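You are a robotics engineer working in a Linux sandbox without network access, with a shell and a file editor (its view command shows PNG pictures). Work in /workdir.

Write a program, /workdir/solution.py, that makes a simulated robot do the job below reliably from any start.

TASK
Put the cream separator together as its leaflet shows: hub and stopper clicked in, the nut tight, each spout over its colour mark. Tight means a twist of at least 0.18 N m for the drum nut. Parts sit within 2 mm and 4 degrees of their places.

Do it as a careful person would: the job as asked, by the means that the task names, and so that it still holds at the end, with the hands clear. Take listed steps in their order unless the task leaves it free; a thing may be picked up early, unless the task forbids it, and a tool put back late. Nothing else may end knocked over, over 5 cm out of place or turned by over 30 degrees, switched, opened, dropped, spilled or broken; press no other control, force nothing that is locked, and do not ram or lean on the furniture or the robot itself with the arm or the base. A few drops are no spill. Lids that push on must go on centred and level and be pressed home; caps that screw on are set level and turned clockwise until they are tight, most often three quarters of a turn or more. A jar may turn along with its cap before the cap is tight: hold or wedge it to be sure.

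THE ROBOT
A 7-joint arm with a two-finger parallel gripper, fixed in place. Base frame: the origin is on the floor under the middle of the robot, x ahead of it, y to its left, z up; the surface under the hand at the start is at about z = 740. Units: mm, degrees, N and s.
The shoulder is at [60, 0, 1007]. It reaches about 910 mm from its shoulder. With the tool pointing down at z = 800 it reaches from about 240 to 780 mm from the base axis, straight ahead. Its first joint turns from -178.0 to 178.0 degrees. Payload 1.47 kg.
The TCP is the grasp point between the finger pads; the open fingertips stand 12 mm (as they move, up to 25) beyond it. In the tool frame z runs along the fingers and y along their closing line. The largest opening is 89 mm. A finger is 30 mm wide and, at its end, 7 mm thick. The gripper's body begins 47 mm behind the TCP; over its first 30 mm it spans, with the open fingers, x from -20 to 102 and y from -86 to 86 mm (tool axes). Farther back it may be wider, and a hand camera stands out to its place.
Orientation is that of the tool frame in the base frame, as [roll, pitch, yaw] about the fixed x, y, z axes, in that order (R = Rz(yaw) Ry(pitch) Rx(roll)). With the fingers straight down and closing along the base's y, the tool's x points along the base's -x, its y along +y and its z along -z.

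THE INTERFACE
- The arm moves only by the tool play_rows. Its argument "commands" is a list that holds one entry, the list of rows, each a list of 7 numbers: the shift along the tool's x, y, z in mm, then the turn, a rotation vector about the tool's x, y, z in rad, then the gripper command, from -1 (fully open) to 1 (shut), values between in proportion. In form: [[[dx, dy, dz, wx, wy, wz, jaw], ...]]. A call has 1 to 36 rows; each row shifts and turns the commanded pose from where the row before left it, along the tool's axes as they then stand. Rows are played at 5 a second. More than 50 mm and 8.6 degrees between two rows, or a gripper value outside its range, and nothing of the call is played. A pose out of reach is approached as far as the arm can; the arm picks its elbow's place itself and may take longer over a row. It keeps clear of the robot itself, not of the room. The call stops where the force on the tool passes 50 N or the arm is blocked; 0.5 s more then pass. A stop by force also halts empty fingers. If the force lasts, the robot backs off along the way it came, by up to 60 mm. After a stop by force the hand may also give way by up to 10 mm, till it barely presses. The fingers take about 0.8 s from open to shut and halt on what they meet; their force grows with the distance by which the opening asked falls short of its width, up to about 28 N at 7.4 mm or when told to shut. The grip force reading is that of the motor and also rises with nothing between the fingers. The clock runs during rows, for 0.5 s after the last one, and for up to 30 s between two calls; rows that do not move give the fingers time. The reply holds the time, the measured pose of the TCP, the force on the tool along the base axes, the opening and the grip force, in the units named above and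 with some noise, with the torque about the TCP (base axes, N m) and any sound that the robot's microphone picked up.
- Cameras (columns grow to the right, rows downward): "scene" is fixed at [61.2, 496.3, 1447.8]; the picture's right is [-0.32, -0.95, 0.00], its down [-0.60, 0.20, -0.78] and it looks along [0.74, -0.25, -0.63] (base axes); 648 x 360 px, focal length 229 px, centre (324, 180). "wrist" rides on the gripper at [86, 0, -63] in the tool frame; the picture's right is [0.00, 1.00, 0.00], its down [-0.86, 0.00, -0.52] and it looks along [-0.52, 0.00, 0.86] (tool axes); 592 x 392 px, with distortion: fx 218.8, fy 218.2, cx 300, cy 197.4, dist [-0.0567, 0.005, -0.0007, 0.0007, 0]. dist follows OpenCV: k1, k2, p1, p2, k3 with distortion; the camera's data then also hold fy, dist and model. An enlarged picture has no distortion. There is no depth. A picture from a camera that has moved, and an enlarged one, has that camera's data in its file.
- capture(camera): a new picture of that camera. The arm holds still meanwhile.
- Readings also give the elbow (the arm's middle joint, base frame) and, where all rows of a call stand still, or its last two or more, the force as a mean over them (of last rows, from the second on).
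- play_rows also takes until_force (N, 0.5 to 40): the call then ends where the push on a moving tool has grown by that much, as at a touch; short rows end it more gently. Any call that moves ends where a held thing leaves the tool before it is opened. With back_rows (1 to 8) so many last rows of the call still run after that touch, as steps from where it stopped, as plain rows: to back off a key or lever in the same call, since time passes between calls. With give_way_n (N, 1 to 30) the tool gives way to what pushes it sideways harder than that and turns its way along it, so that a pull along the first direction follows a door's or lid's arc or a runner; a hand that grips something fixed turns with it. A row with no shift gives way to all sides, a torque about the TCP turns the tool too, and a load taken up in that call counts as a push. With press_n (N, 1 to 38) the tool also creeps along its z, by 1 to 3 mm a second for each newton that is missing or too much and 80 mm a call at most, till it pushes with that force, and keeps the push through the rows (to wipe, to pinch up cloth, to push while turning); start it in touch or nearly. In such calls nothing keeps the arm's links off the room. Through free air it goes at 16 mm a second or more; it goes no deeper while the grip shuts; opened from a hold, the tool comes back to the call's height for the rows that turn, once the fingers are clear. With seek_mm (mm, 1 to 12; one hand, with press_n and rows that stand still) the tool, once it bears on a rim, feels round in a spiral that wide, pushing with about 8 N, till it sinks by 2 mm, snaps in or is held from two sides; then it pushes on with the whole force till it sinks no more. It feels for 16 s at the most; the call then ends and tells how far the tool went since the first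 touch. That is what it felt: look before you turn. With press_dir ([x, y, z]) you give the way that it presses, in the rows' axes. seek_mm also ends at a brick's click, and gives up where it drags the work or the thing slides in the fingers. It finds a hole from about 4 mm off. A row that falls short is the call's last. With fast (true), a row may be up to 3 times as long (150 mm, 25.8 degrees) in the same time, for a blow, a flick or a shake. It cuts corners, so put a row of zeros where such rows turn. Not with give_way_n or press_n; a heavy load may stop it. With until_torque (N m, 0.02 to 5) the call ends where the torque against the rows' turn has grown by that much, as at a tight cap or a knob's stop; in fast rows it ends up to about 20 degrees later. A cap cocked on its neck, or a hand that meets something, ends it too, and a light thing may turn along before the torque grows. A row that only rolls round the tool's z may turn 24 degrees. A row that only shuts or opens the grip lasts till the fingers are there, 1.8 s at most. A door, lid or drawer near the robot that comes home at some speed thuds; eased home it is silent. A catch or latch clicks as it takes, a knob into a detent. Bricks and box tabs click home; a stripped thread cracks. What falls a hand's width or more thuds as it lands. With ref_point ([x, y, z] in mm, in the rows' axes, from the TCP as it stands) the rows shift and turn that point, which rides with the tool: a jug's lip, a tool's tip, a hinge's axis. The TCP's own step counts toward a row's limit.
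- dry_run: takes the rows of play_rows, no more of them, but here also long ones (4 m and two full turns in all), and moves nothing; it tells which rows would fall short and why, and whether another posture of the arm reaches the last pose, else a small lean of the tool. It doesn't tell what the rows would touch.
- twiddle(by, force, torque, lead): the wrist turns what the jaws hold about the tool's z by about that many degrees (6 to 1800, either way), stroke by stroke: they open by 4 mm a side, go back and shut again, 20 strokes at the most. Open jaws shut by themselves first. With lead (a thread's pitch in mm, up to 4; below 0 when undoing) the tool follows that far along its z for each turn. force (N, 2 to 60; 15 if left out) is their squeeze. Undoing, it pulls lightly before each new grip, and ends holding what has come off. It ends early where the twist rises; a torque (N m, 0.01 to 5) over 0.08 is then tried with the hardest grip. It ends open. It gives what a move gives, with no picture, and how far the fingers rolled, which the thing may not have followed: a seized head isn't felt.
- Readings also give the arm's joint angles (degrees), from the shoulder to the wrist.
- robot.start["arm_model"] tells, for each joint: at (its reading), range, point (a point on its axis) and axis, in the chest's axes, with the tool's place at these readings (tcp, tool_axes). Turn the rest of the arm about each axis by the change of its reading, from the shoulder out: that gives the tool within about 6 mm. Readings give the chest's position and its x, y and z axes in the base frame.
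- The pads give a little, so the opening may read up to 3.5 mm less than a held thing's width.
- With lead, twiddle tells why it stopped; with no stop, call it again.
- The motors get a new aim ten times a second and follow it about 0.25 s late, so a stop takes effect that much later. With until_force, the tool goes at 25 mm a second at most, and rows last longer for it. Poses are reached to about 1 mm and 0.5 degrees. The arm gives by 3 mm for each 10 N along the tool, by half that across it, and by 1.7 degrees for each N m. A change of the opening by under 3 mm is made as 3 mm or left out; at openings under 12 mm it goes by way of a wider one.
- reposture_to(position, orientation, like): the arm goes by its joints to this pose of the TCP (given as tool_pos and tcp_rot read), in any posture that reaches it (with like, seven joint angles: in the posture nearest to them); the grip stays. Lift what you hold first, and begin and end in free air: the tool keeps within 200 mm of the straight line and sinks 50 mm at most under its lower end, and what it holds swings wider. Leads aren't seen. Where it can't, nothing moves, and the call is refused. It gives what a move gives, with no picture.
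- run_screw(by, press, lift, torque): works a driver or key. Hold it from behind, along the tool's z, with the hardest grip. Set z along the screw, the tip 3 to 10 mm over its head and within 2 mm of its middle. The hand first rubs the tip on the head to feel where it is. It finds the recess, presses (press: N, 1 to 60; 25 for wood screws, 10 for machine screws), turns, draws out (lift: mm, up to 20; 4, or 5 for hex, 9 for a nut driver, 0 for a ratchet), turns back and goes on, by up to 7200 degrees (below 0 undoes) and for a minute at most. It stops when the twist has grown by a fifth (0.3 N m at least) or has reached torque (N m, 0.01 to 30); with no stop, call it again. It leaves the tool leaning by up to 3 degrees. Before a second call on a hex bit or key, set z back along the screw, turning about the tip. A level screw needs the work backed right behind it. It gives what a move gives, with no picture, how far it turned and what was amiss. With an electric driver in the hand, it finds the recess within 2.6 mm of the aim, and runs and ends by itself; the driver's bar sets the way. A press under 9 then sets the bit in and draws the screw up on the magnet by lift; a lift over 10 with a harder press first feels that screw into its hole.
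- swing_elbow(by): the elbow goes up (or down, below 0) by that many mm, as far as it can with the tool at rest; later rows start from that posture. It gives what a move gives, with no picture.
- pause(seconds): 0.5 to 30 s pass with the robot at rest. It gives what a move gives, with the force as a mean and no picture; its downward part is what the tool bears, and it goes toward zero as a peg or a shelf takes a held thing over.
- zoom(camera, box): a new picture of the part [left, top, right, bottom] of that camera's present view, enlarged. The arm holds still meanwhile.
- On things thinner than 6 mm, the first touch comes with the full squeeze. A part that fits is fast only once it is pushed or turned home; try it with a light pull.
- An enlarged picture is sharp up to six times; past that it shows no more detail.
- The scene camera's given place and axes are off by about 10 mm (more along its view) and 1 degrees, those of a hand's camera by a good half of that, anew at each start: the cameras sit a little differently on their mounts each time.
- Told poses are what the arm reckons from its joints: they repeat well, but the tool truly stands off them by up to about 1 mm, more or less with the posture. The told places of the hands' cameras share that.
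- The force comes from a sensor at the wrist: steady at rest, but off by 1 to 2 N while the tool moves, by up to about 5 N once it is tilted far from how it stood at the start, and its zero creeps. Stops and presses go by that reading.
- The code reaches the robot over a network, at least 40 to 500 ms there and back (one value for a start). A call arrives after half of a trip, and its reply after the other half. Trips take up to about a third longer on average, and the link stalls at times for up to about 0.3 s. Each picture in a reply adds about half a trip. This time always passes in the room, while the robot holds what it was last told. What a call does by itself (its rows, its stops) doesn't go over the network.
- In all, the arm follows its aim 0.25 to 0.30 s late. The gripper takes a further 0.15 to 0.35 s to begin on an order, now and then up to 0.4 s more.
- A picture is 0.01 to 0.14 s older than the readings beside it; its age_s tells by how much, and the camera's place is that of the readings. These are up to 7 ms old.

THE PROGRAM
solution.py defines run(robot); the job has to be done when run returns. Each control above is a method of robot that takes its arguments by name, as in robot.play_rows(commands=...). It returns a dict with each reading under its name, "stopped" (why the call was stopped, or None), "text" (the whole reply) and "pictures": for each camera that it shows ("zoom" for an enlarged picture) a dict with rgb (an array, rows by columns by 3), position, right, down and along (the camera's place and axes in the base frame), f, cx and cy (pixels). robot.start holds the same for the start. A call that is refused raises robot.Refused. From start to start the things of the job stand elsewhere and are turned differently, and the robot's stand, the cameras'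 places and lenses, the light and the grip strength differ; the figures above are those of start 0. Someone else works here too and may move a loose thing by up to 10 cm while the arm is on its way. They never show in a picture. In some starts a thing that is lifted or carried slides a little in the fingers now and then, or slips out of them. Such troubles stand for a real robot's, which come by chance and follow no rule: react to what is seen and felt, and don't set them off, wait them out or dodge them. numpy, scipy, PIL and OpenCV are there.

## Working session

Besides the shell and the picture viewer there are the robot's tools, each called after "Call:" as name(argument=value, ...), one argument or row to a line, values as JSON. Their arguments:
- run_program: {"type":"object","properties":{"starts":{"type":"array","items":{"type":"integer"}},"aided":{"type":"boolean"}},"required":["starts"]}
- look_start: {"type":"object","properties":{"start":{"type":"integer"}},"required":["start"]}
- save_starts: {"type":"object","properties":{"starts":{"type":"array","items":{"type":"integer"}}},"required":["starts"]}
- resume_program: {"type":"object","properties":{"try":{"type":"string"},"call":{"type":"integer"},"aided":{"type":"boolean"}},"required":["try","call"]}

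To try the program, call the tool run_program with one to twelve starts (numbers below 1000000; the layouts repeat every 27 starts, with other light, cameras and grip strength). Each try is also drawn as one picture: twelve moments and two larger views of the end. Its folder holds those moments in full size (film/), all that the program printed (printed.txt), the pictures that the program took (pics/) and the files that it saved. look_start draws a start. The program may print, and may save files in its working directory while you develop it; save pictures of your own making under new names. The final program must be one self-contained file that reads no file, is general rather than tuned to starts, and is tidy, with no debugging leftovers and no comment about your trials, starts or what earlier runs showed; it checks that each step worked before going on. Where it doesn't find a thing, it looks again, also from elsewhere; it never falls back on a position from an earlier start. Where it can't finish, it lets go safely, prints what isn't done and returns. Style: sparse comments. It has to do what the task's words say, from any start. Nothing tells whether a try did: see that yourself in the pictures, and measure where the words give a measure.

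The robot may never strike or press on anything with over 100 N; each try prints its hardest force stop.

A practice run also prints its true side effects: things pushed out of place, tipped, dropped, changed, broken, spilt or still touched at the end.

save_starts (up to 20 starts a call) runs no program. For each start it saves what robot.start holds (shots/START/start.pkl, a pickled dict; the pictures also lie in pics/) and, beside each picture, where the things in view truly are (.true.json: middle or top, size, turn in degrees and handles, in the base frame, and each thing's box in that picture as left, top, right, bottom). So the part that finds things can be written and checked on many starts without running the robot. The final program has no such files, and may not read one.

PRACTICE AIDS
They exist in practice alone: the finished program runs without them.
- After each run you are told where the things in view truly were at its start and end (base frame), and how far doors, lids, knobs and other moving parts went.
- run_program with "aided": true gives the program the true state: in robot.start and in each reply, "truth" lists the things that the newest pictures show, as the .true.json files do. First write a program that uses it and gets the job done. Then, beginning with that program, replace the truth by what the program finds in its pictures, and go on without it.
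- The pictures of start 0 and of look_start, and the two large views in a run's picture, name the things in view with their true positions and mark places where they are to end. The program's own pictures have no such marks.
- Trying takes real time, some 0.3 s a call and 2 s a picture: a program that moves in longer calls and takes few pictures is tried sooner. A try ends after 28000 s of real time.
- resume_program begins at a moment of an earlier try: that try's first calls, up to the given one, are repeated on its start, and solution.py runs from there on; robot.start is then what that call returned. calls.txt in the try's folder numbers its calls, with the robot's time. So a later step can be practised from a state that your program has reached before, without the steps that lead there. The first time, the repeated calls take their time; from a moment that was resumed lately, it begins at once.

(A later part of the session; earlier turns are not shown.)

```bash
cd /workdir && cat src/a_geom.py src/b_shapes.py src/c_vision.py
```

```text
"""Assembles the cream separator, finding every part with the wrist camera."""
from functools import cached_property
from itertools import product
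from typing import NamedTuple

import cv2
import numpy as np
from scipy.optimize import least_squares
from scipy.spatial.transform import Rotation

UP = np.array([0., 0., 1.])
X_AXIS, Y_AXIS = np.eye(3)[:2]
TABLE, MAT = 740., 750.


# ---------------------------------------------------------------- geometry

def unit(v):
    v = np.asarray(v, float)
    return v / np.maximum(np.linalg.norm(v, axis=-1, keepdims=True), 1e-12)


def norm(v):
    return np.linalg.norm(v, axis=-1)


def spin(rotvec):
    return Rotation.from_rotvec(rotvec).as_matrix()


def turn(axis, degrees):
    return spin(unit(axis) * np.radians(degrees))


def rotvec(R):
    return Rotation.from_matrix(R).as_rotvec()


def heading(degrees):
    a = np.radians(degrees)
    return np.stack([np.cos(a), np.sin(a), 0 * a], -1)


def bearing(v):
    return np.degrees(np.arctan2(v[..., 1], v[..., 0]))


def wrap(degrees):
    return (degrees + 180) % 360 - 180


def angle(a, b):
    return np.degrees(np.arccos(np.clip(np.sum(unit(a) * unit(b), -1), -1, 1)))


def at_height(p, z):
    return np.array([p[0], p[1], z], float)


def swing(a, b):
    """The shortest rotation that takes direction a to direction b."""
    axis = np.cross(a, b)
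    if norm(axis) < 1e-9:
        axis = np.cross(a, X_AXIS if abs(a[0]) < .9 else Y_AXIS)
    return turn(axis, angle(a, b))


def tool_down(yaw, pitch=0.):
    """Fingers down with the camera toward `yaw`, then leaning by `pitch` to point that way."""
    x = heading(yaw)
    return np.c_[x, np.cross(-UP, x), -UP] @ turn(Y_AXIS, pitch)


class Pose:
    def __init__(self, p=(0, 0, 0), R=np.eye(3)):
        self.p, self.R = np.array(p, float), np.array(R, float)

    @property
    def axis(self):
        return self.R[:, 2]

    @property
    def tilt(self):
        return float(angle(self.axis, UP))

    def __call__(self, points):
        return np.asarray(points, float) @ self.R.T + self.p

    def __mul__(self, other):
        return Pose(self(other.p), self.R @ other.R)

    def local(self, points):
        return (np.asarray(points, float) - self.p) @ self.R

    def inverse(self):
        return Pose(-self.p @ self.R, self.R.T)

    def shifted(self, d):
        return Pose(self.p + d, self.R)

    def turned(self, R, about):
        return Pose(about + R @ (self.p - about), R @ self.R)


def corners(boxes):
    return np.stack([boxes[:, [i, j, k], [0, 1, 2]] for i in (0, 1) for j in (0, 1) for k in (0, 1)], 1)


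def box_distance(points, boxes):
    """Signed distance of each point from the nearest of the boxes (low and high corner)."""
    p = points[..., None, :]
    d = np.maximum(boxes[:, 0] - p, p - boxes[:, 1])
    return (norm(np.maximum(d, 0)) + np.minimum(d.max(-1), 0)).min(-1)


def boxes_block(boxes, points, eye):
    """Whether any box lies on the line from each point to the eye."""
    d = eye - points
    d = np.where(np.abs(d) < 1e-9, 1e-9, d)[:, None]
    a, b = (boxes[:, 0] - points[:, None]) / d, (boxes[:, 1] - points[:, None]) / d
    near, far = np.minimum(a, b).max(-1), np.maximum(a, b).min(-1)
    return ((near < far) & (far > 0) & (near < 1)).any(1)


# ---------------------------------------------------------------- shapes of the parts

class Shape:
    """A body of revolution, given by its section (radius, height), counter-clockwise."""

    def __init__(self, name, colour, section, lines=(), rests=(0,)):
        self.name, self.colour, self.rests = name, colour, rests
        self.a = np.array(section, float)
        self.b = np.roll(self.a, -1, 0)
        self.normal = unit((self.b - self.a)[:, ::-1] * [1, -1])
        self.radius, self.height = self.a.max(0)
        self.middle = np.array([0, 0, self.height / 2])
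        self.extent = np.hypot(self.radius, self.height / 2)
        self.lines = np.array(lines, float).reshape(-1, 2, 3)
        self.step = np.clip(self.radius / 9, 2, 5)
        self._make_creases()
        self.skin, self.skin_normal = self._make_skin(self.step * 1.6)
        self.cloud = self._make_cloud()
        self.bounds = np.array([[self.cloud.min(0), self.cloud.max(0)]])
        self.girth = np.array([self.a[self.a[:, 1] >= z - 1, 0].max() for z in range(int(self.height) + 1)])
        self.sketches = None

    def _make_creases(self):
        before = np.roll(self.normal, 1, 0)
        rows = []
        for (r, z), m, n in zip(self.a, before, self.normal):
            bend = np.degrees(np.arctan2(m[0] * n[1] - m[1] * n[0], m @ n))
            if r > 0 and abs(bend) > 12:
                count = int(max(16, 2 * np.pi * r / self.step))
                rows += [(r, z, 360 * i / count, *m, *n, bend) for i in range(count)]
        rows = np.array(rows)
        out = heading(rows[:, 2])
        self.crease = out * rows[:, :1] + UP * rows[:, 1:2]
        self.tangent = np.cross(UP, out)
        self.faces = [out * rows[:, i:i + 1] + UP * rows[:, i + 1:i + 2] for i in (3, 5)]
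        self.bend = rows[:, 7]

    def _make_skin(self, step):
        points, normals = [], []
        for a, b, n in zip(self.a, self.b, self.normal):
            count = int(norm(b - a) / step + .7)
            for r, z in a + (b - a) * ((np.arange(count) + .5) / max(count, 1))[:, None]:
                if r > 0:
                    out = heading(np.linspace(0, 360, int(2 * np.pi * r / step) + 3)[1:])
                    points.append(out * r + UP * z)
                    normals.append(out * n[0] + UP * n[1])
        return np.vstack(points), np.vstack(normals)

    def _make_cloud(self):
        line = self._line_points()[0]
        points = np.vstack([self.crease[self.bend > 0], self.skin, line, line - 12 * UP])
        return points[np.unique(np.round(points / (1.5 * self.step)), axis=0, return_index=True)[1]]

    def _line_points(self):
        t = np.linspace(.04, .96, 16)[:, None, None]
        a, b = self.lines[:, 0], self.lines[:, 1]
        return (a + (b - a) * t).reshape(-1, 3), np.tile(unit(b - a), (len(t), 1))

    def blocks(self, points, eye):
        """Whether the body lies between each point and the eye (both in its own frame)."""
        d = eye - points
        nr, nz = self.normal.T
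        gap = np.sum(self.normal * self.a, 1) - nz * points[:, 2:]
        slope = nz * d[:, 2:]
        A = nr ** 2 * np.sum(d[:, :2] ** 2, 1)[:, None] - slope ** 2
        B = nr ** 2 * np.sum(d[:, :2] * points[:, :2], 1)[:, None] + gap * slope
        C = nr ** 2 * np.sum(points[:, :2] ** 2, 1)[:, None] - gap ** 2
        root = np.sqrt(np.maximum(B * B - A * C, 0))
        t = (np.stack([root, -root]) - B) / np.where(np.abs(A) < 1e-9, 1e-9, A)
        r = np.hypot(points[:, :1] + t * d[:, :1], points[:, 1:2] + t * d[:, 1:2]) - self.a[:, 0]
        z = points[:, 2:] + t * d[:, 2:] - self.a[:, 1]
        along = z * nr - r * nz
        on = (np.abs(r * nr + z * nz) < .01) & (along >= 0) & (along <= norm(self.b - self.a))
        return (on & (t > 0) & (t < 1)).any((0, 2))

    def edges(self, eye):
        """Points, directions and weights of the edges that show from the eye."""
        front = [np.sum(f * (eye - self.crease), 1) > 0 for f in self.faces]
        outline = (front[0] != front[1]) & (self.bend > 0)
        keep = outline | (front[0] & front[1] & (np.abs(self.bend) > 30))
        inner = np.where(self.bend > 0, .5, .2) * np.minimum(np.abs(self.bend) / 90, 1) ** 2
        points, tangents = [self.crease[keep]], [self.tangent[keep]]
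        lifts, weights = [unit(self.faces[0] + self.faces[1])[keep]], [np.where(outline, 1, inner)[keep]]
        for a, b, n in zip(self.a, self.b, self.normal):
            count = int(norm(b - a) / self.step + .3)
            cosine = n @ (a - [0, eye[2]]) / max(n[0] * np.hypot(eye[0], eye[1]), 1e-9)
            if count and n[0] > .05 and abs(cosine) < 1:
                rz = a + (b - a) * ((np.arange(count) + .5) / count)[:, None]
                for side in (-1, 1):
                    out = heading(bearing(eye) + side * np.degrees(np.arccos(cosine)))
                    points.append(out * rz[:, :1] + UP * rz[:, 1:])
                    tangents.append(np.tile(UP * n[0] - out * n[1], (count, 1)))
                    lifts.append(np.tile(out * n[0] + UP * n[1], (count, 1)))
                    weights.append(np.ones(count))
        p, t = self._line_points()
        points, tangents = np.vstack(points + [p]), np.vstack(tangents + [t])
        weights = np.concatenate(weights + [np.ones(len(p))])
        keep = ~self.blocks(points + .2 * np.vstack(lifts + [0 * p]), eye)
        return points[keep], tangents[keep], weights[keep]

    def surface(self, eye):
        points = (self.skin + .2 * self.skin_normal)[np.sum(self.skin_normal * unit(eye - self.skin), 1) > .3]
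        points = points[::len(points) // 120 + 1]
        return points[~self.blocks(points, eye)]

    def sketch(self, degrees):
        """A few edge points, their directions and surface points, as seen that far off the axis."""
        if self.sketches is None:
            rows = []
            for a in np.radians(np.arange(3, 180, 6)):
                eye = self.middle + 350 * np.array([np.sin(a), 0, np.cos(a)])
                (p, t, w), skin = self.edges(eye), self.surface(eye)
                w = np.cumsum(w * (norm(p[:, :2]) < self.radius + .1) * norm(np.cross(t, unit(eye - p))))
                pick = np.searchsorted(w, (np.arange(44) + .5) / 44 * w[-1])
                spread = np.linspace(0, len(skin) - 1, 16).astype(int)
                rows.append(np.vstack([p[pick], p[pick] + .5 * t[pick], skin[spread]]) - self.middle)
            self.sketches = np.float32(rows)
        return self.sketches[np.minimum(degrees // 6, 29).astype(int)]

    def lowest(self, R):
        """Height of the lowest point over the body's origin, for an orientation."""
        return np.min(self.a[:, 1] * R[2, 2] - self.a[:, 0] * np.sqrt(max(1 - R[2, 2] ** 2, 0)))


SPIGOT = [(50.3, 6), (50.3, 0), (52.2, 0), (54.1, 2), (54.1, 6), (57.5, 6)]
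SPOUT = [(36, 6)] + SPIGOT + [(57.5, 42), (55, 42), (55, 9), (38.5, 9), (38.5, 21), (36, 21)]
CHUTE = [[(58, y, 22), (112, y, 15)] for y in (-11, 11)]
CONE = [(23.5, 0), (25, 0), (25, 2.7), (13.3, 16), (12.3, 16)]

HOUSING = Shape('housing', 'red', [
    (0, 0), (75.5, 0), (75.5, 6), (57.5, 80), (57.5, 96), (55, 96), (55, 78), (10, 78), (10, 84),
    (4, 84), (4, 99), (3, 100), (0, 100)])
HUB = Shape('hub', 'grey', [
    (4.2, 16), (4.2, 1), (5, 0), (31, 0), (31, 8), (25.2, 8), (25.2, 10), (12, 10), (12, 23.6), (9, 23.6), (9, 60),
    (8, 60), (8, 80), (0, 80), (0, 16)], rests=(0, 108))
GASKET = Shape('gasket', 'red', [(27, 0), (31, 0), (31, 4), (27, 4)])
DISC = Shape('cone disc', 'grey', CONE + [(12.3, 18), (9.75, 18), (9.75, 14), (12, 14)])
NECKED = Shape('long necked disc', 'blue', CONE + [(12.3, 24), (9.75, 24), (9.75, 14), (12, 14)])
HOOD = Shape('hood', 'grey', [
    (27.7, 0), (31, 0), (31, 30.3), (17.5, 44.6), (17.5, 54), (13.8, 54), (13.8, 44), (27.7, 29)])
NUT = Shape('nut', 'yellow', [(8.6, 0), (17, 0), (17, 12), (8.6, 12)])
SKIM = Shape('skim milk spout', 'grey', SPOUT, CHUTE)
CREAM = Shape('cream spout', 'yellow', SPOUT, CHUTE)
CHAMBER = Shape('float chamber', 'grey', [(0, 6)] + SPIGOT + [
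    (57.5, 32), (55, 32), (55, 9), (28.5, 9), (28.5, 15), (26.2, 15), (26.2, 9), (0, 9)])
FLOAT = Shape('float', 'red', [(0, 0), (22.5, 0), (24, 1.5), (24, 14.5), (22.5, 16), (0, 16)])
BOWL = Shape('milk bowl', 'grey', [(0, 6)] + SPIGOT + [
    (80, 46.5), (80, 66), (77, 66), (77, 47.5), (55, 9), (10.8, 9), (10.8, 25), (5.8, 25), (5.8, 9), (0, 9)])
STOPPER = Shape('stopper', 'blue', [
    (0, 0), (4, 0), (5.3, 2), (5.3, 12), (8.2, 12), (8.2, 16), (5.2, 16), (5.2, 50), (8, 50), (11, 53), (11, 67),
    (8, 70), (0, 70)], rests=(0, 90))
PEG = Shape('peg', 'yellow', [(0, 0), (12, 0), (12, 22), (7, 22), (7, 28), (0, 28)])

# ---------------------------------------------------------------- pictures and edge fitting

def finger_tip(opening):
    """How far the finger tips stand beyond the TCP."""
    return np.sqrt(55. ** 2 - (opening / 2 - 9) ** 2) - 30.04


def hand_boxes(opening):
    """The gripper in the tool frame: four boxes for the fingers' ends, then the rest."""
    y, z = opening / 2, finger_tip(opening)
    pairs = [[(-15, y, z - 39), (15, y + 7, z)], [(-8, y + 7, z - 39), (8, y + 13, z - 9)],
             [(-14, y - 1, z - 58), (14, y + 19, z - 39)], [(-7, y + 19, z - 70), (7, y + 31, z - 47)],
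             [(-7, y + 31, z - 105), (7, y + 43, z - 58)], [(-14, min(y, 16), -50), (14, y + 5, z - 52)]]
    boxes = []
    for low, high in pairs:
        boxes += [[low, high], [(low[0], -high[1], low[2]), (high[0], -low[1], high[2])]]
    boxes += [[(-22, -51, -90), (22, 51, -47)], [(-32, -51, -175), (32, 51, -90)],
              [(-52, -19, -115), (-22, 19, -73)], [(72, -17, -95), (112, 17, -55)],
              [(30, -8, -125), (80, 8, -85)], [(-44, -44, -290), (44, 44, -175)]]
    return np.array(boxes, float)


def ramp(x, low, high):
    return np.clip((x - low) / (high - low), 0, 1)


def sample(image, uv):
    count = np.size(uv) // 2
    flat = np.zeros((count // 256 + 1, 256, 2), np.float32)
    flat.reshape(-1, 2)[:count] = np.reshape(uv, (-1, 2))
    out = cv2.remap(image, flat, None, cv2.INTER_LINEAR, borderMode=cv2.BORDER_REPLICATE)
    return out.reshape(-1, *image.shape[2:])[:count].reshape(np.shape(uv)[:-1] + image.shape[2:])


class Camera:
    """The wrist camera's place on the tool: as told, and the correction found for it."""

    def __init__(self, start):
        self.picture = start['pictures']['wrist']
        self.told = reported_pose(start).inverse() * picture_pose(self.picture)
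        self.fix = Pose()

    @property
    def mount(self):
        return self.told * self.fix

    def box(self, tool, points, most=6.):
        """The part of the camera's picture that holds the points."""
        pic = self.picture
        h, w = pic['rgb'].shape[:2]
        p = (tool * self.mount).local(points)
        xy = np.clip(p[:, :2] / np.maximum(p[:, 2:], 1), -1.6, 1.6)
        r = np.sum(xy ** 2, 1, keepdims=True)
        uv = xy * (1 + pic['dist'][0] * r + pic['dist'][1] * r * r) * pic['f'] + [pic['cx'], pic['cy']]
        low, high = np.clip(uv.min(0), 0, [w, h]), np.clip(uv.max(0), 0, [w, h])
        half = np.array([w, h]) / 2 * max(1 / most, np.max((high - low) / [w, h]))
        centre = np.clip((low + high) / 2, half, [w, h] - half)
        return [int(round(x)) for x in (*(centre - half), *(centre + half))]


def reported_pose(reply):
    return Pose(reply['tool_pos'], Rotation.from_euler('xyz', reply['tcp_rot'], degrees=True).as_matrix())


def picture_pose(pic):
    axes = np.c_[pic['right'], pic['down'], pic['along']]
    return Pose(pic['position'], Rotation.from_matrix(axes).as_matrix())


class View:
    def __init__(self, pic, camera, opening):
        self.camera, self.rgb = camera, np.asarray(pic['rgb'], np.float32)
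        self.told = picture_pose(pic)
        self.tool = self.told * camera.told.inverse()
        self.f, self.centre = pic['f'], np.array([pic['cx'], pic['cy']]) - .5
        self.size = np.array(self.rgb.shape[1::-1])
        self.hand = hand_boxes(opening)[:13] + np.array([-1.2, 1.2])[:, None]
        self.smooth = cv2.GaussianBlur(self.rgb, (0, 0), .9)
        self.spread = {}
        self.grain = max(1., 2.5 * float(np.median(norm(self.smooth[:, 2:] - self.smooth[:, :-2]))) / 2)

    @property
    def pose(self):
        return self.told * self.camera.fix

    @cached_property
    def clear(self):
        """Where the gripper does not hide the scene."""
        mask = np.ones(self.rgb.shape[:2], np.float32)
        for box in self.tool(corners(self.hand)):
            box = box[self.pose.local(box)[:, 2] > 5]
            if len(box) > 2:
                cv2.fillConvexPoly(mask, cv2.convexHull(np.int32(self.project(box))), 0)
        return cv2.copyMakeBorder(cv2.erode(mask, np.ones((5, 5)))[2:-2, 2:-2], 2, 2, 2, 2, cv2.BORDER_CONSTANT)

    @cached_property
    def colours(self):
        """How much each pixel is of each colour; "warm" is wood and yellow alike."""
        a, b = np.moveaxis(np.log((self.smooth[..., ::2] + 22) / (self.smooth[..., 1:2] + 22)), -1, 0)
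        red, blue = ramp(a + .2 * b, .26, .4), ramp(b - a, .1, .35)
        green = ramp(-a - .1 * b, -.02, .05) * (1 - blue)
        warm = ramp(a - .25 * b, .3, .4) * (1 - red)
        grey = (1 - red) * (1 - blue) * (1 - green) * (1 - warm)
        yellow = warm * (1 - .6 * ramp(a + .2 * b, .12, .2))
        names = 'red', 'blue', 'green', 'grey', 'yellow', 'warm'
        return dict(zip(names, np.float32([red, blue, green, grey, yellow, warm]) * self.clear))

    def directions(self, blur):
        """The picture's edges as vectors of twice their angle, spread over some pixels."""
        if blur not in self.spread:
            gy, gx = np.gradient(self.smooth, axis=(0, 1))
            xx, xy, yy = (np.sum(g, -1) for g in (gx * gx, gx * gy, gy * gy))
            field = np.dstack([yy - xx, -2 * xy]) / (xx + yy + (3 * self.grain) ** 2)[..., None]
            self.spread[blur] = np.dstack([cv2.GaussianBlur(field * self.clear[..., None], (0, 0), blur), self.clear])
        return self.spread[blur]

    def likeness(self, shape, axis, middles):
        """For many places at once: the edges and the colour that agree with the shape, and the share in view."""
        camera = self.pose
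        ray = camera.p - middles
        side = unit(np.cross(axis, ray))
        frames = np.stack([np.cross(side, axis), side, np.broadcast_to(axis, side.shape)], 1) @ camera.R
        q = shape.sketch(angle(ray, axis)) @ np.float32(frames) + np.float32(camera.local(middles))[:, None]
        uv = q[..., :2] / np.maximum(q[..., 2:], 1) * np.float32(self.f) + np.float32(self.centre)
        x, y = np.moveaxis(uv[:, 44:88] - uv[:, :44], -1, 0)
        found = sample(self.directions(max(1, round(2 * np.median(self.f / norm(ray))))), uv[:, :44])
        edges = (found[..., 0] * (x * x - y * y) + found[..., 1] * 2 * x * y) / (x * x + y * y + 1e-9)
        seen = found[..., 2].mean(1)
        return np.array([edges.mean(1), sample(self.colours[shape.colour], uv[:, 88:]).mean(1), seen]) * (seen > .4)

    def tint(self, shape, pose, others=()):
        """The colour's agreement at each visible spot of the shape's surface."""
        p = pose(shape.surface(pose.local(self.pose.p)))
        p = p[self.shows(p, others)]
        return sample(self.colours[shape.colour], self.project(p))

    def project(self, points):
        p = self.pose.local(points)
        return p[..., :2] / np.maximum(p[..., 2:], 1) * self.f + self.centre

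    def ray(self, uv):
        xy = (np.asarray(uv, float) - self.centre) / self.f
        return np.concatenate([xy, np.ones_like(xy[..., :1])], -1) @ self.pose.R.T

    def on_level(self, uv, z):
        d, eye = self.ray(uv), self.pose.p
        return eye + d * ((z - eye[2]) / np.minimum(d[..., 2:], -1e-3))

    def scale(self, point):
        return self.f / max(self.pose.local(point)[2], 20)

    def shows(self, points, others=()):
        uv, eye = self.project(points), self.pose.p
        seen = np.all((uv > 3) & (uv < self.size - 4), 1) & (self.pose.local(points)[:, 2] > 10)
        seen &= ~boxes_block(self.hand, self.tool.local(points), self.tool.local(eye))
        for shape, pose in others:
            offset, rays = pose(shape.middle) - eye, unit(points - eye)
            near = seen & (offset @ offset - (rays @ offset) ** 2 < shape.extent ** 2)
            if near.any():
                seen[near] = ~shape.blocks(pose.local(points[near]), pose.local(eye))
        return seen

    def outline(self, shape, pose, others=()):
        """The shape's visible edges: points, pixels, normals in the picture and weights."""
        p, t, w = shape.edges(pose.local(self.pose.p))
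        p, t = pose(p), t @ pose.R.T
        seen = self.shows(p, others)
        p, t, w = p[seen], t[seen], w[seen]
        uv = self.project(p)
        along = self.project(p + .1 * t) - uv
        length = np.minimum(norm(along) / (.1 * self.scale(pose(shape.middle))), 1)
        return p, uv, unit(along[:, ::-1] * [1, -1]), w * length

    def nearest_edge(self, uv, normal, reach):
        """For each pixel, the offset along its normal to the likeliest edge, and its clarity."""
        steps = np.arange(-int(reach) - 3, int(reach) + 4.)
        side = normal[:, None, ::-1] * [-1.5, 1.5]
        line = uv[:, None] + normal[:, None] * steps[:, None]
        left, middle, right = (sample(self.smooth, line + k * side) for k in (-1, 0, 1))
        mean = (left + middle + right) / 3
        across = norm(mean[:, 2:] - mean[:, :-2]) / 2
        along = norm(right - left)[:, 1:-1] / 3
        before, here, after = across[:, :-2], across[:, 1:-1], across[:, 2:]
        peak = (here >= before) & (here > after) & (here > 1.7 * along[:, 1:-1])
        offset = steps[2:-2] + .5 * (before - after) / np.minimum(before - 2 * here + after, -1e-6)
        clarity = peak * here ** 2 / (here ** 2 + (2 * self.grain) ** 2)
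        merit = clarity * here ** .3 * np.exp(-np.minimum((offset / reach) ** 2, 30))
        best = np.arange(len(uv)), merit.argmax(1)
        return np.where(peak[best], offset[best], 0), clarity[best]

    def misfit(self, shape, pose, reach, others=()):
        """Edge points, the directions in which they are measured, their errors (mm) and weights."""
        p, uv, normal, w = self.outline(shape, pose, others)
        if len(p) < 3:
            return np.zeros((0, 3)), np.zeros((0, 3)), np.zeros(0), np.zeros(0), np.zeros(0)
        camera = self.pose
        offset, clarity = self.nearest_edge(uv, normal, max(reach * self.scale(pose(shape.middle)), 1.8))
        q = camera.local(p)
        direction = np.c_[normal, -np.sum(normal * q[:, :2], 1) / q[:, 2]] @ camera.R.T
        return p, direction, offset * q[:, 2] / self.f, w, clarity


def robust(error, reach):
    return 1 / (1 + (error / (.5 * reach)) ** 2) ** 2


def fit(parts, pose, views, reach, slack, others=(), frame=np.eye(3)):
    """Draws a rigid group of (shape, place) onto the edges in the views; returns its pose and the share found.

    `slack` is how far it is expected to move: mm along the axes of `frame`, then degrees of tilt and of spin.
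    """
    first, pivot = pose, np.mean([place(shape.middle) for shape, place in parts], 0)
    stiff, own = np.zeros((6, 6)), np.outer(pose.axis, pose.axis)
    stiff[:3, :3] = frame @ np.diag(1 / np.square(slack[:3])) @ frame.T
    stiff[3:, 3:] = (np.eye(3) - own) / np.radians(slack[3]) ** 2 + own / np.radians(slack[4]) ** 2
    for now in (reach, reach, .6 * reach, .4 * reach, max(.25 * reach, .6), .6):
        centre, placed = pose(pivot), [(shape, pose * place) for shape, place in parts]
        rows = [v.misfit(*part, now, [*others, *placed[:i], *placed[i + 1:]])
                for v in views for i, part in enumerate(placed)]
        p, d, error, w, clarity = map(np.concatenate, zip(*rows))
        if len(p) < 12:
            return pose, 0.
        J = np.c_[d, np.cross(p - centre, d)]
        moved = np.r_[centre - first(pivot), rotvec(pose.R @ first.R.T)]
        x = np.zeros(6)
        for spread in (2, 1, .7):
            k = w * clarity * robust(error - J @ x, max(spread * now, .6)) / max(now, .8) ** 2
            x = np.linalg.solve(J.T @ (J * k[:, None]) + stiff, J.T @ (k * error) - stiff @ moved)
        pose = pose.turned(spin(x[3:]), centre).shifted(x[:3])
    near = max(.45, .7 / max(v.scale(centre) for v in views))
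    return pose, float(np.sum(w * clarity * np.exp(-((error - J @ x) / near) ** 2 / 2)) / (w.sum() + 3))
```

```bash
cd /workdir && cat src/d_detect.py src/e_scene.py src/f_arm.py src/g_grips.py
```

```text
# ---------------------------------------------------------------- finding things

class Thing:
    def __init__(self, shape, pose, score=0., views=()):
        self.shape, self.pose, self.score, self.views = shape, pose, score, list(views)

    @property
    def middle(self):
        return self.pose(self.shape.middle)

    @property
    def cloud(self):
        return self.pose(self.shape.cloud)

    def __iter__(self):
        return iter((self.shape, self.pose))

    def overlaps(self, other):
        """Whether the two would take up the same room, or one would be a detail of the other."""
        small, big = sorted((self, other), key=lambda t: t.shape.extent)
        if norm(small.middle - big.middle) > small.shape.extent + big.shape.extent + 50:
            return False
        if GASKET in (small.shape, big.shape) and {small.shape, big.shape} & {DISC, NECKED, NUT}:
            return False
        p = big.pose.local(small.cloud)
        inside = norm(p[:, :2]) < big.shape.girth[np.clip(p[:, 2], 0, big.shape.height).astype(int)] - 1
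        if len(big.shape.lines):
            inside |= (np.abs(p[:, 0] - 85) < 28) & (np.abs(p[:, 1]) < 10)
        return np.mean(inside & (p[:, 2] > -6) & (p[:, 2] < big.shape.height + 6)) > .2


def level_grid(centre, reach, step=4.):
    x = np.arange(-reach, reach + step, step)
    return np.stack([*np.meshgrid(x, x), np.zeros((len(x), len(x)))], -1) + centre


def colour_share(colour, views, points, blur=1):
    """For points on a grid, the share of the views that show the colour there."""
    uvs = [v.project(points) for v in views]
    shown = sum(sample(v.colours[colour], uv) for v, uv in zip(views, uvs))
    seen = sum(sample(v.clear, uv) for v, uv in zip(views, uvs))
    return cv2.blur(shown, (blur, blur)) / (cv2.blur(seen, (blur, blur)) + .1)


def guesses(shape, views, grid, rests, count):
    """The likeliest rough poses of a shape that rests at about the grid's level."""
    size = int(shape.extent / norm(grid[0, 1] - grid[0, 0])) * 2 + 1
    share = colour_share(shape.colour, views, grid + UP * min(shape.height / 2, shape.radius), size)
    spots = grid[share > (.06 if shape is GASKET else .14)]
    near = [sample(v.clear, v.project(spots)) > 0 for v in views]
    if shape.radius > 40:
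        near = [v.shows(spots + UP * shape.height) | n for v, n in zip(views, near)]
    rows = []
    for tilt in rests if len(spots) else ():
        for yaw in range(0, 360, 15) if tilt % 180 else (0,):
            R = turn(UP, yaw) @ turn(Y_AXIS, tilt)
            for lift in (0,) if tilt % 180 else (-4, 4, 12):
                middles = spots + UP * (lift + shape.middle @ R[2] - shape.lowest(R))
                total = np.zeros((3, len(spots)))
                for view, some in zip(views, near):
                    if some.any():
                        total[:, some] += view.likeness(shape, R[:, 2], middles[some])
                score = np.maximum(total[0], 0) * (total[1] + .1 * total[2]) / (total[2] + .4) ** 2
                rows += [(score[i], middles[i], R) for i in np.argsort(-score)[:40 * count]]
    found = []
    for score, middle, R in sorted(rows, key=lambda row: -row[0]):
        if found and (len(found) == count or score < .25 * found[0].score):
            break
        if all(norm(middle - t.middle) > .6 * shape.extent or angle(R[:, 2], t.pose.axis) > 50 for t in found):
            found.append(Thing(shape, Pose(middle - R @ shape.middle, R), score))
    return found


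def judge(shape, pose, views, others=(), reach=4., slack=(15, 15, 8, 25), frame=np.eye(3)):
    """The shape fitted to the views, scored by edges and colour."""
    pose, share = fit([(shape, Pose())], pose, views, reach, (*slack, 20 if len(shape.lines) else .1), others, frame)
    tint = np.concatenate([v.tint(shape, pose, others) for v in views])
    return Thing(shape, pose, share * ramp(tint.sum() / (len(tint) + 1), -.15, .55), views)


def best_of(things):
    return max(things, key=lambda thing: thing.score)


def aim_chute(thing, views):
    """A spout's pose, turned about its axis to where its chute shows."""
    def evidence(pose):
        rows = [v.misfit(thing.shape, pose, 2.) for v in views]
        edges = sum(np.sum((w * c * robust(e, 3))[norm(pose.local(p)[:, :2]) > 60]) for p, _, e, w, c in rows)
        bed = pose([(x, y, 12) for x in range(66, 108, 6) for y in (-7, 0, 7)])
        return edges * sum(sample(v.colours[thing.shape.colour], v.project(bed)).mean() + .2 for v in views)
    return max((thing.pose * Pose(R=turn(UP, a)) for a in range(0, 360, 4)), key=evidence)


def settle(thing, views, others=(), levels=(TABLE, MAT, MAT + 8)):
    """Fits a thing as standing on one of the levels, and as leaning any way; keeps the best."""
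    shape, pose = thing
    poses = [pose] + [pose.turned(turn(heading(a), 16), thing.middle) for a in range(0, 360, 72)]
    tries = [judge(shape, start, views, others) for start in poses]
    leaning = best_of(tries)
    for z in levels if leaning.pose.tilt < 25 else ():
        for start in (thing, leaning):
            upright = Pose(at_height(start.middle, z), swing(start.pose.axis, UP) @ start.pose.R)
            tries.append(judge(shape, upright, views, others, slack=(15, 15, .05, .03)))
            tries[-1].score *= 1.07
    return best_of(tries)


def views_of(thing, views, most=3):
    """The views that show most of a thing."""
    worth = [v.shows(thing.cloud[::9]).mean() ** 2 * v.scale(thing.middle) for v in views]
    return [views[i] for i in np.argsort(worth)[::-1][:most] if worth[i] > .3 * max(worth)]


def detect(shapes, views, grid, known=(), rests=None):
    """Finds the shapes (one entry for each thing sought) among the known things."""
    candidates = []
    for shape in dict.fromkeys(shapes):
        for guess in guesses(shape, views, grid, rests or shape.rests, 2 * shapes.count(shape) + 3):
            good = views_of(guess, views)
            if good and not any(guess.overlaps(t) for t in known):
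                thing = settle(guess, good, known)
                if len(shape.lines):
                    thing = settle(Thing(shape, aim_chute(thing, good)), good, known)
                candidates.append(thing)
    found, left = [], list(shapes)
    for thing in sorted(candidates, key=lambda t: -t.score * t.shape.extent ** .3):
        if thing.shape in left and thing.score > .15 and not any(thing.overlaps(t) for t in (*known, *found)):
            found.append(thing)
            left.remove(thing.shape)
    return found


def find_boards(views, shoulder):
    """The two green boards, left one first, each with its y axis pointing away from the robot."""
    grid = level_grid(at_height(shoulder, MAT), 950, 3.)
    mask = cv2.morphologyEx(np.uint8(colour_share('green', views, grid) > .42), cv2.MORPH_OPEN, np.ones((4, 4)))
    count, labels = cv2.connectedComponents(cv2.morphologyEx(mask, cv2.MORPH_CLOSE, np.ones((13, 13))))
    boards = []
    for label in range(1, count):
        centre, size, yaw = cv2.minAreaRect(np.float32(grid[labels == label][:, :2]))
        if 285 < min(size) and max(size) < 370:
            boards.append((at_height(centre, MAT), yaw))
    if len(boards) != 2:
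        return []
    boards.sort(key=lambda board: -bearing(board[0] - shoulder))
    along = bearing(boards[1][0] - boards[0][0])
    return [Pose(p, turn(UP, along + (yaw - along + 45) % 90 - 45)) for p, yaw in boards]


def find_border(board, side, views):
    """Where the table's wood ends on one side of a board, as a frame whose y axis points beyond."""
    strip = np.c_[np.arange(-200, 201, 8.), np.zeros(51), np.full(51, TABLE - MAT)]
    lines = [board * Pose(R=turn(UP, side + yaw)) * Pose((0, y, 0))
             for y in range(185, 400, 3) for yaw in np.arange(-14, 14.1, 1.5)]
    before, beyond = (np.array([line(strip + [0, y, 0]) for line in lines]) for y in (-5, 5))
    score = sum(sample(v.colours['warm'], v.project(before)) * sample(v.colours['grey'], v.project(beyond))
                for v in views)
    return lines[int(np.argmax(np.minimum(score, 2).sum(1)))].shifted(UP * (TABLE - MAT))


def find_mark(colour, base, views, others):
    """The bearing of the triangle of that colour on the housing's side, or None."""
    bearings, z = np.arange(0, 360, .25), np.arange(28., 70.)[:, None]
    out = heading(bearings)
    points = base.p + out * np.interp(z, (6, 80), (75.8, 57.8))[..., None] + UP * z[..., None]
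    off = np.abs(wrap(bearings))
    half = np.where(z < 42, 18.5, .54 * (66.5 - z))
    inside, around, tip = off < half, (off >= half) & (off < np.maximum(half, 0) + 7), (off < half - 1) & (z > 44)

    def over(mask, values):
        spectrum = np.sum(np.fft.rfft(mask) * np.fft.rfft(values), 0)
        return np.fft.irfft(spectrum) / mask.sum()

    score = np.zeros(len(bearings))
    for view in views:
        seen = view.shows(points.reshape(-1, 3), others).reshape(points.shape[:2])
        seen &= np.sum(unit(view.pose.p - points) * (out + .24 * UP), -1) > .25
        red, own = (sample(view.colours[name], view.project(points)) for name in ('red', colour))
        contrast = over(around, red * seen) + over(inside, (1 - red) * seen) - 1
        score = np.maximum(score, contrast * (over(tip, own * seen) > .4))
    peak = bearings[np.argmax(score)]
    top = np.maximum(score - score.max() + .05, 0) * (np.abs(wrap(bearings - peak)) < 5)
    return peak + top @ wrap(bearings - peak) / top.sum() if score.max() > .55 else None


def calibrate(camera, sightings):
    """Corrects the camera's place from sightings (view, housing's top in the camera's frame) of the housing."""
    def errors(x):
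        fix, rows = Pose(x[:3], spin(x[3:6] / 200)), []
        for view, seen in sightings:
            d, ray = (view.told * fix).local(x[6:] + UP * 90) - seen, unit(seen)
            rows.append(d - .75 * ray * (ray @ d))
        return np.r_[np.ravel(rows), x[:6] * .03, (x[8] - TABLE) * .5]

    view, seen = sightings[-1]
    x = least_squares(errors, np.r_[np.zeros(6), at_height(view.pose(seen), TABLE)], loss='cauchy', f_scale=.6).x
    camera.fix = Pose(x[:3], spin(x[3:6] / 200))
    return x[6:], norm(errors(x)[:-7].reshape(-1, 3))


# ---------------------------------------------------------------- what is where

PEGS = [(x, -13, 0) for x in (-129, -43, 43, 129)] + [(x, -113, 0) for x in (-129, -43)]
BOARD = np.array([[(-164, -159, -10), (164, 159, 0)]], float)
RAILS = np.array([[(26, -148, 0), (33, -78, 8)], [(53, -148, 0), (60, -78, 8)]], float)
BLOCK = np.array([[(117, -38, 0), (153, -2, 18)]], float)


class Scene:
    def __init__(self, shoulder):
        self.shoulder = shoulder
        self.boards, self.screens, self.loose = [], [], []
        self.base, self.built = None, [(HOUSING, Pose())]
        self.unknown_top = TABLE + 105

    @property
    def tower(self):
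        return [Thing(shape, self.base * place) for shape, place in self.built] if self.base else []

    @property
    def pegs(self):
        return [Thing(PEG, board * Pose(p)) for board in self.boards[:1] for p in PEGS]

    @property
    def showing(self):
        """The parts of the tower that are not shut in by others."""
        shapes = {shape for shape, _ in self.built}
        hidden = {GASKET, DISC, NECKED} if HOOD in shapes else set()
        hidden |= {HUB, HOOD, NUT} if CHAMBER in shapes else set()
        hidden |= {FLOAT} if BOWL in shapes else set()
        return [(shape, place) for shape, place in self.built if shape not in hidden]

    @property
    def top(self):
        return max(place.p[2] + shape.height for shape, place in self.built)

    def others(self, but=None):
        standing = [Thing(shape, self.base * place) for shape, place in self.showing] if self.base else []
        return [thing for thing in self.loose + standing if thing is not but]

    def lay_out(self, boards, views):
        """Takes the boards' places and finds the leaflets behind them and the wall beside them."""
        self.boards = boards
        leaflet, wall = np.array([[(-330, 0, 0), (330, 200, 310)]]), np.array([[(-900, 0, 0), (900, 200, 900)]])
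        self.screens = [(find_border(board, 0, views) * Pose(R=turn(X_AXIS, -25)), leaflet) for board in boards]
        self.screens.append((find_border(boards[1], -90, views), wall))
        self.screens.append((Pose(self.shoulder), np.array([[(-80, -80, -300), (80, 80, 120)]])))

    def floors(self):
        table = np.array([[(-2000, -2000, 0), (2000, 2000, self.unknown_top or TABLE)]])
        return [(Pose(), table)] + [(board, np.vstack([BOARD, extra])) for board, extra in zip(self.boards, (RAILS, BLOCK))]

    def level(self, points):
        """The height of the surface at each point."""
        on = [box_distance(board.local(points) * [1, 1, 0] - UP, BOARD) < 0 for board in self.boards]
        return np.where(np.any(on, 0), MAT, TABLE)


class Room:
    """Tells how far the hand, and what it holds, would keep from everything else."""

    def __init__(self, scene, but=None):
        self.points = np.vstack([t.cloud for t in scene.others(but) + scene.pegs] + [np.zeros((0, 3))])
        self.tall = self.points[self.points[:, 2] > TABLE + 90][::4]
        self.floors, self.screens = scene.floors(), scene.screens

    @staticmethod
    def nearest(points, pose, boxes, far=60):
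        p = pose.local(points)
        p = p[np.all((p > boxes[:, 0].min(0) - far) & (p < boxes[:, 1].max(0) + far), 1)]
        return box_distance(p, boxes).min(initial=far)

    def gaps(self, tool, opening, held=None, links=None):
        """The gap to things and the gap to the surfaces beneath."""
        boxes = hand_boxes(opening)
        tips = [(x, side * (opening / 2 + y), finger_tip(opening)) for x in (-7, 0, 7) for y in (0, 7) for side in (-1, 1)]
        outline = tool(np.vstack([corners(boxes).reshape(-1, 3), tips]))
        gap = self.nearest(self.points, tool, boxes)
        if held:
            outline = np.vstack([outline, (tool * held.pose)(held.shape.cloud[::3])])
            gap = min(gap, self.nearest(self.points, tool * held.pose, held.shape.bounds))
        if links is not None:
            forearm = np.linspace(links[3], links[5], 7)
            gap = min(gap, norm(self.tall[:, None] - forearm).min(initial=200) - 60,
                      *(self.nearest(forearm, *screen, 130) - 60 for screen in self.screens[:3]))
        gap = min([gap] + [self.nearest(outline, *screen) - 3 for screen in self.screens])
        return gap, min(self.nearest(outline, *floor, 200) for floor in self.floors)


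# ---------------------------------------------------------------- the arm

FULLY_OPEN = 88.8


class Kinematics:
    """The arm's joints, for telling beforehand which poses it reaches."""

    def __init__(self, start):
        model = start['arm_model']
        self.rest, self.limits = np.radians(model['at']), np.radians(model['range'])
        self.points, self.axes = np.array(model['point']) + start['chest position'], unit(model['axis'])
        self.tool = reported_pose(start)
        self.cross = np.cross(np.eye(3)[None], self.axes[:, None])
        self.shoulder = self.points[0]

    def forward(self, q):
        R, t = np.tile(np.eye(3), (len(q), 1, 1)), np.zeros((len(q), 3))
        points, axes = [], []
        for point, axis, K, a in zip(self.points, self.axes, self.cross, (q - self.rest).T[..., None, None]):
            points.append(R @ point + t)
            axes.append(R @ axis)
            R = R @ (np.eye(3) + np.sin(a) * K + (1 - np.cos(a)) * (K @ K))
            t = points[-1] - R @ point
        return R @ self.tool.p + t, R @ self.tool.R, np.stack(points, 1), np.stack(axes, 1)

    def solve(self, p, R, q=None):
        """Joint angles for the poses, elbow up, and how ill each suits the arm (inf: out of reach)."""
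        p, R = np.reshape(p, (-1, 3)), np.reshape(R, (-1, 3, 3))
        fresh = q is None
        if fresh:
            q = np.tile(np.radians([0., 10, 0, 100, 0, 80, 0]), (len(p), 1))
            q[:, 0] = np.radians(bearing(p - 240 * R[:, :, 2] - self.shoulder))
            q[:, 6] = q[:, 0] - np.arctan2(R[:, 1, 0] + R[:, 0, 1], R[:, 0, 0] - R[:, 1, 1])
        q, free = np.array(q, float).reshape(-1, 7), [0, 1, 3, 4, 5, 6]
        for _ in range(24):
            now, axes_now, points, axes = self.forward(q)
            error = np.c_[p - now, 250 * rotvec(R @ axes_now.transpose(0, 2, 1))]
            J = np.concatenate([np.cross(axes, now[:, None] - points), 250 * axes], 2)[:, free]
            step = np.linalg.solve(J @ J.transpose(0, 2, 1) + 100 * np.eye(6), J @ error[..., None])[..., 0]
            q[:, free] += step * np.minimum(1, .4 / (np.abs(step).max(1, keepdims=True) + 1e-9))
            q[:, :6] = np.clip(q[:, :6], *self.limits[:6].T)
        if fresh:
            q[:, 6] = np.radians(wrap(np.degrees(q[:, 6])))
        a = np.degrees(q)
        strain = sum(np.maximum(x, 0) ** 2 for x in (
            (np.abs(a[:, 6]) - 135) / 22, (a[:, 3] - 128) / 14, (35 - a[:, 3]) / 15, (np.abs(a[:, 4]) - 70) / 30,
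            (22 - a[:, 5]) / 12, (a[:, 5] - 125) / 20, (190 - norm((points[:, 4] - self.shoulder)[:, :2])) / 50))
        return q, np.where((norm(error) < 1) & (np.abs(a[:, 6]) < 168), strain, np.inf)

    def reach(self, poses):
        return self.solve([pose.p for pose in poses], [pose.R for pose in poses])

    def links(self, q):
        return self.forward(q[None])[2][0]


class Arm:
    def __init__(self, robot):
        self.robot = robot
        self.kinematics = Kinematics(robot.start)
        self.jaw, self.clicks = -1., 0
        self.note(robot.start)

    def note(self, reply):
        self.pose, self.opening = reported_pose(reply), reply['grip_width']
        self.joints = np.radians(reply['joint angles'])
        self.force = np.array(reply.get('mean force', reply['wrist_force']), float)
        self.twist = reply['wrist_torque'][2]
        self.stopped = reply['stopped']
        self.clicks += any(line.startswith('heard') and ('snap' in line or 'click' in line)
                           for line in reply['text'].splitlines())

    def rows(self, poses, step, degrees=8.):
        rows, here = [], self.pose
        for pose in poses:
            twist = rotvec(here.R.T @ pose.R)
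            count = int(max(norm(pose.p - here.p) / step, np.degrees(norm(twist)) / degrees)) + 1
            for i in range(count):
                shift = (pose.p - here.p) @ here.R @ spin(twist * i / count) / count
                rows.append([*shift, *twist / count, self.jaw])
            here = pose
        return rows

    def play(self, rows, **options):
        """Plays the rows; tells whether they ran to their end."""
        for i in range(0, len(rows), 36):
            self.note(self.robot.play_rows(commands=[np.array(rows[i:i + 36], float).tolist()], **options))
            if self.stopped:
                break
        return not self.stopped

    def move(self, *poses, step=20.):
        return self.play(self.rows(poses, step))

    def shift(self, d):
        return self.move(self.pose.shifted(d), step=10.)

    def feel(self, *poses, force=3., step=2.):
        """Moves slowly until the tool meets something; tells whether it did."""
        return not self.play(self.rows(poses, step, 2.), until_force=force)

    def rest(self, rows=1, **options):
        self.play([[0, 0, 0, 0, 0, 0, self.jaw]] * rows, **options)

    def grip(self, opening):
        self.jaw = float(np.clip(1 - 2 * opening / FULLY_OPEN, -1, 1))
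        for _ in range(3):
            self.rest()
            if not self.stopped:
                break

    def jump(self, pose, joints):
        angles = Rotation.from_matrix(pose.R).as_euler('xyz', degrees=True)
        try:
            self.note(self.robot.reposture_to(
                position=pose.p.tolist(), orientation=angles.tolist(), like=np.degrees(joints).tolist()))
        except self.robot.Refused:
            return False
        return not self.stopped


# ---------------------------------------------------------------- ways to take a part

class Grip(NamedTuple):
    radius: float     # of the point between the pads
    height: float     # of that point over the part's base
    reaches: tuple    # how far the finger ends may go beyond that point
    width: float
    slack: float      # how much wider the fingers come in
    lean: float       # the most that the hand may lean about the closing line
    cost: float = 0.

    @property
    def opening(self):
        return self.width + self.slack

    @property
    def shallow(self):
        """So low a rim that the fingers have to go right down to the surface."""
        return self.reaches[-1] <= 3


RIM = Grip(0, 2, (5, 2), 50, 8, 12)
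GRIPS = {
    HUB: [Grip(0, 52, (14, 9), 18, 16, 80), Grip(0, 68, (9,), 16, 16, 80, 1)],
    GASKET: [Grip(26.7, 3, (3,), 8.8, 7.2, 0)],
    DISC: [RIM],
    NECKED: [RIM, Grip(0, 22, (3.5,), 24.6, 10, 20, 2)],
    HOOD: [Grip(0, 22, (15, 10), 62, 12, 40), Grip(0, 51, (5.5,), 35, 10, 20, 2)],
    NUT: [Grip(0, 9, (7, 5), 34, 10, 36)],
    SKIM: [Grip(55.2, 36, (13,), 4.6, 16, 30)],
    CREAM: [Grip(55.2, 36, (13,), 4.6, 16, 30)],
    CHAMBER: [Grip(55.2, 26, (14,), 4.6, 16, 48)],
    FLOAT: [Grip(0, 12, (7.5, 5), 48, 10, 36)],
    BOWL: [Grip(0, 21, (9,), 21.6, 14, 16), Grip(77.8, 60, (11,), 4.5, 16, 36, 3)],
    STOPPER: [Grip(0, 60, (9, 6.5), 22, 12, 72)],
}


class Grasp(NamedTuple):
    grip: Grip
    tool: Pose        # in the part's frame
    cost: float


def grasps(thing):
    """All the ways to take the thing as it lies."""
    up = thing.pose.R[2]
    lying = abs(up[2]) < .6
    if not lying:
        up = UP * np.sign(up[2])
    found = []
    for grip in GRIPS[thing.shape]:
        if lying:
            turns = [bearing(up) + 90 + roll for roll in (0, -12, 12, -24, 24, -36, 36)]
            leans = [side * lean for lean in range(30, 151, 6) for side in (-1, 1)]
        else:
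            turns = range(0, 360 if grip.radius else 180, 15)
            leans = [lean + 180 * (up[2] < 0) for lean in np.arange(-80, 81, 4) if abs(lean) <= grip.lean
                     and (abs(lean) < 10 or lean % 8 == 0 or abs(lean) > grip.lean - 4)]
        for yaw, lean, flip, reach in product(turns, leans, (0, 180), grip.reaches):
            R = tool_down(yaw - 90, lean) @ turn(UP, flip)
            slope = np.arctan2(-R[:, 0] @ up, -R[:, 2] @ up)
            if abs(slope) > np.radians(62):
                continue
            sine, cosine = max(abs(np.sin(slope)), 1e-6), np.cos(slope)
            side = np.clip(15 - reach * (1 - .6 * cosine) / sine, 0, 10)
            depth = (reach - (15 - side) * sine) / cosine
            pad = np.array([np.sign(slope) * side, 0, finger_tip(grip.width) - depth])
            cost = grip.cost + (np.degrees(slope) / (40 if lying else .45 * grip.lean + 6)) ** 2
            cost += 1.5 * (reach < grip.reaches[0]) + (abs(R[:, 1] @ up) / .3) ** 2
            found.append(Grasp(grip, Pose(heading(yaw) * grip.radius + UP * grip.height - R @ pad, R), cost))
    return found


def cheapest(costs, extra):
    """The index with the least sum of cost and extra(index), working out few extras; None if all are infinite."""
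    best, least = None, np.inf
    for i in np.argsort(costs):
        if costs[i] >= least:
            break
        total = costs[i] + extra(i)
        if total < least:
            best, least = i, total
    return best, least


def crowding(gap, least, ample):
    return np.inf if gap < least else 8 * max(1 - (gap - least) / (ample - least), 0) ** 2
```

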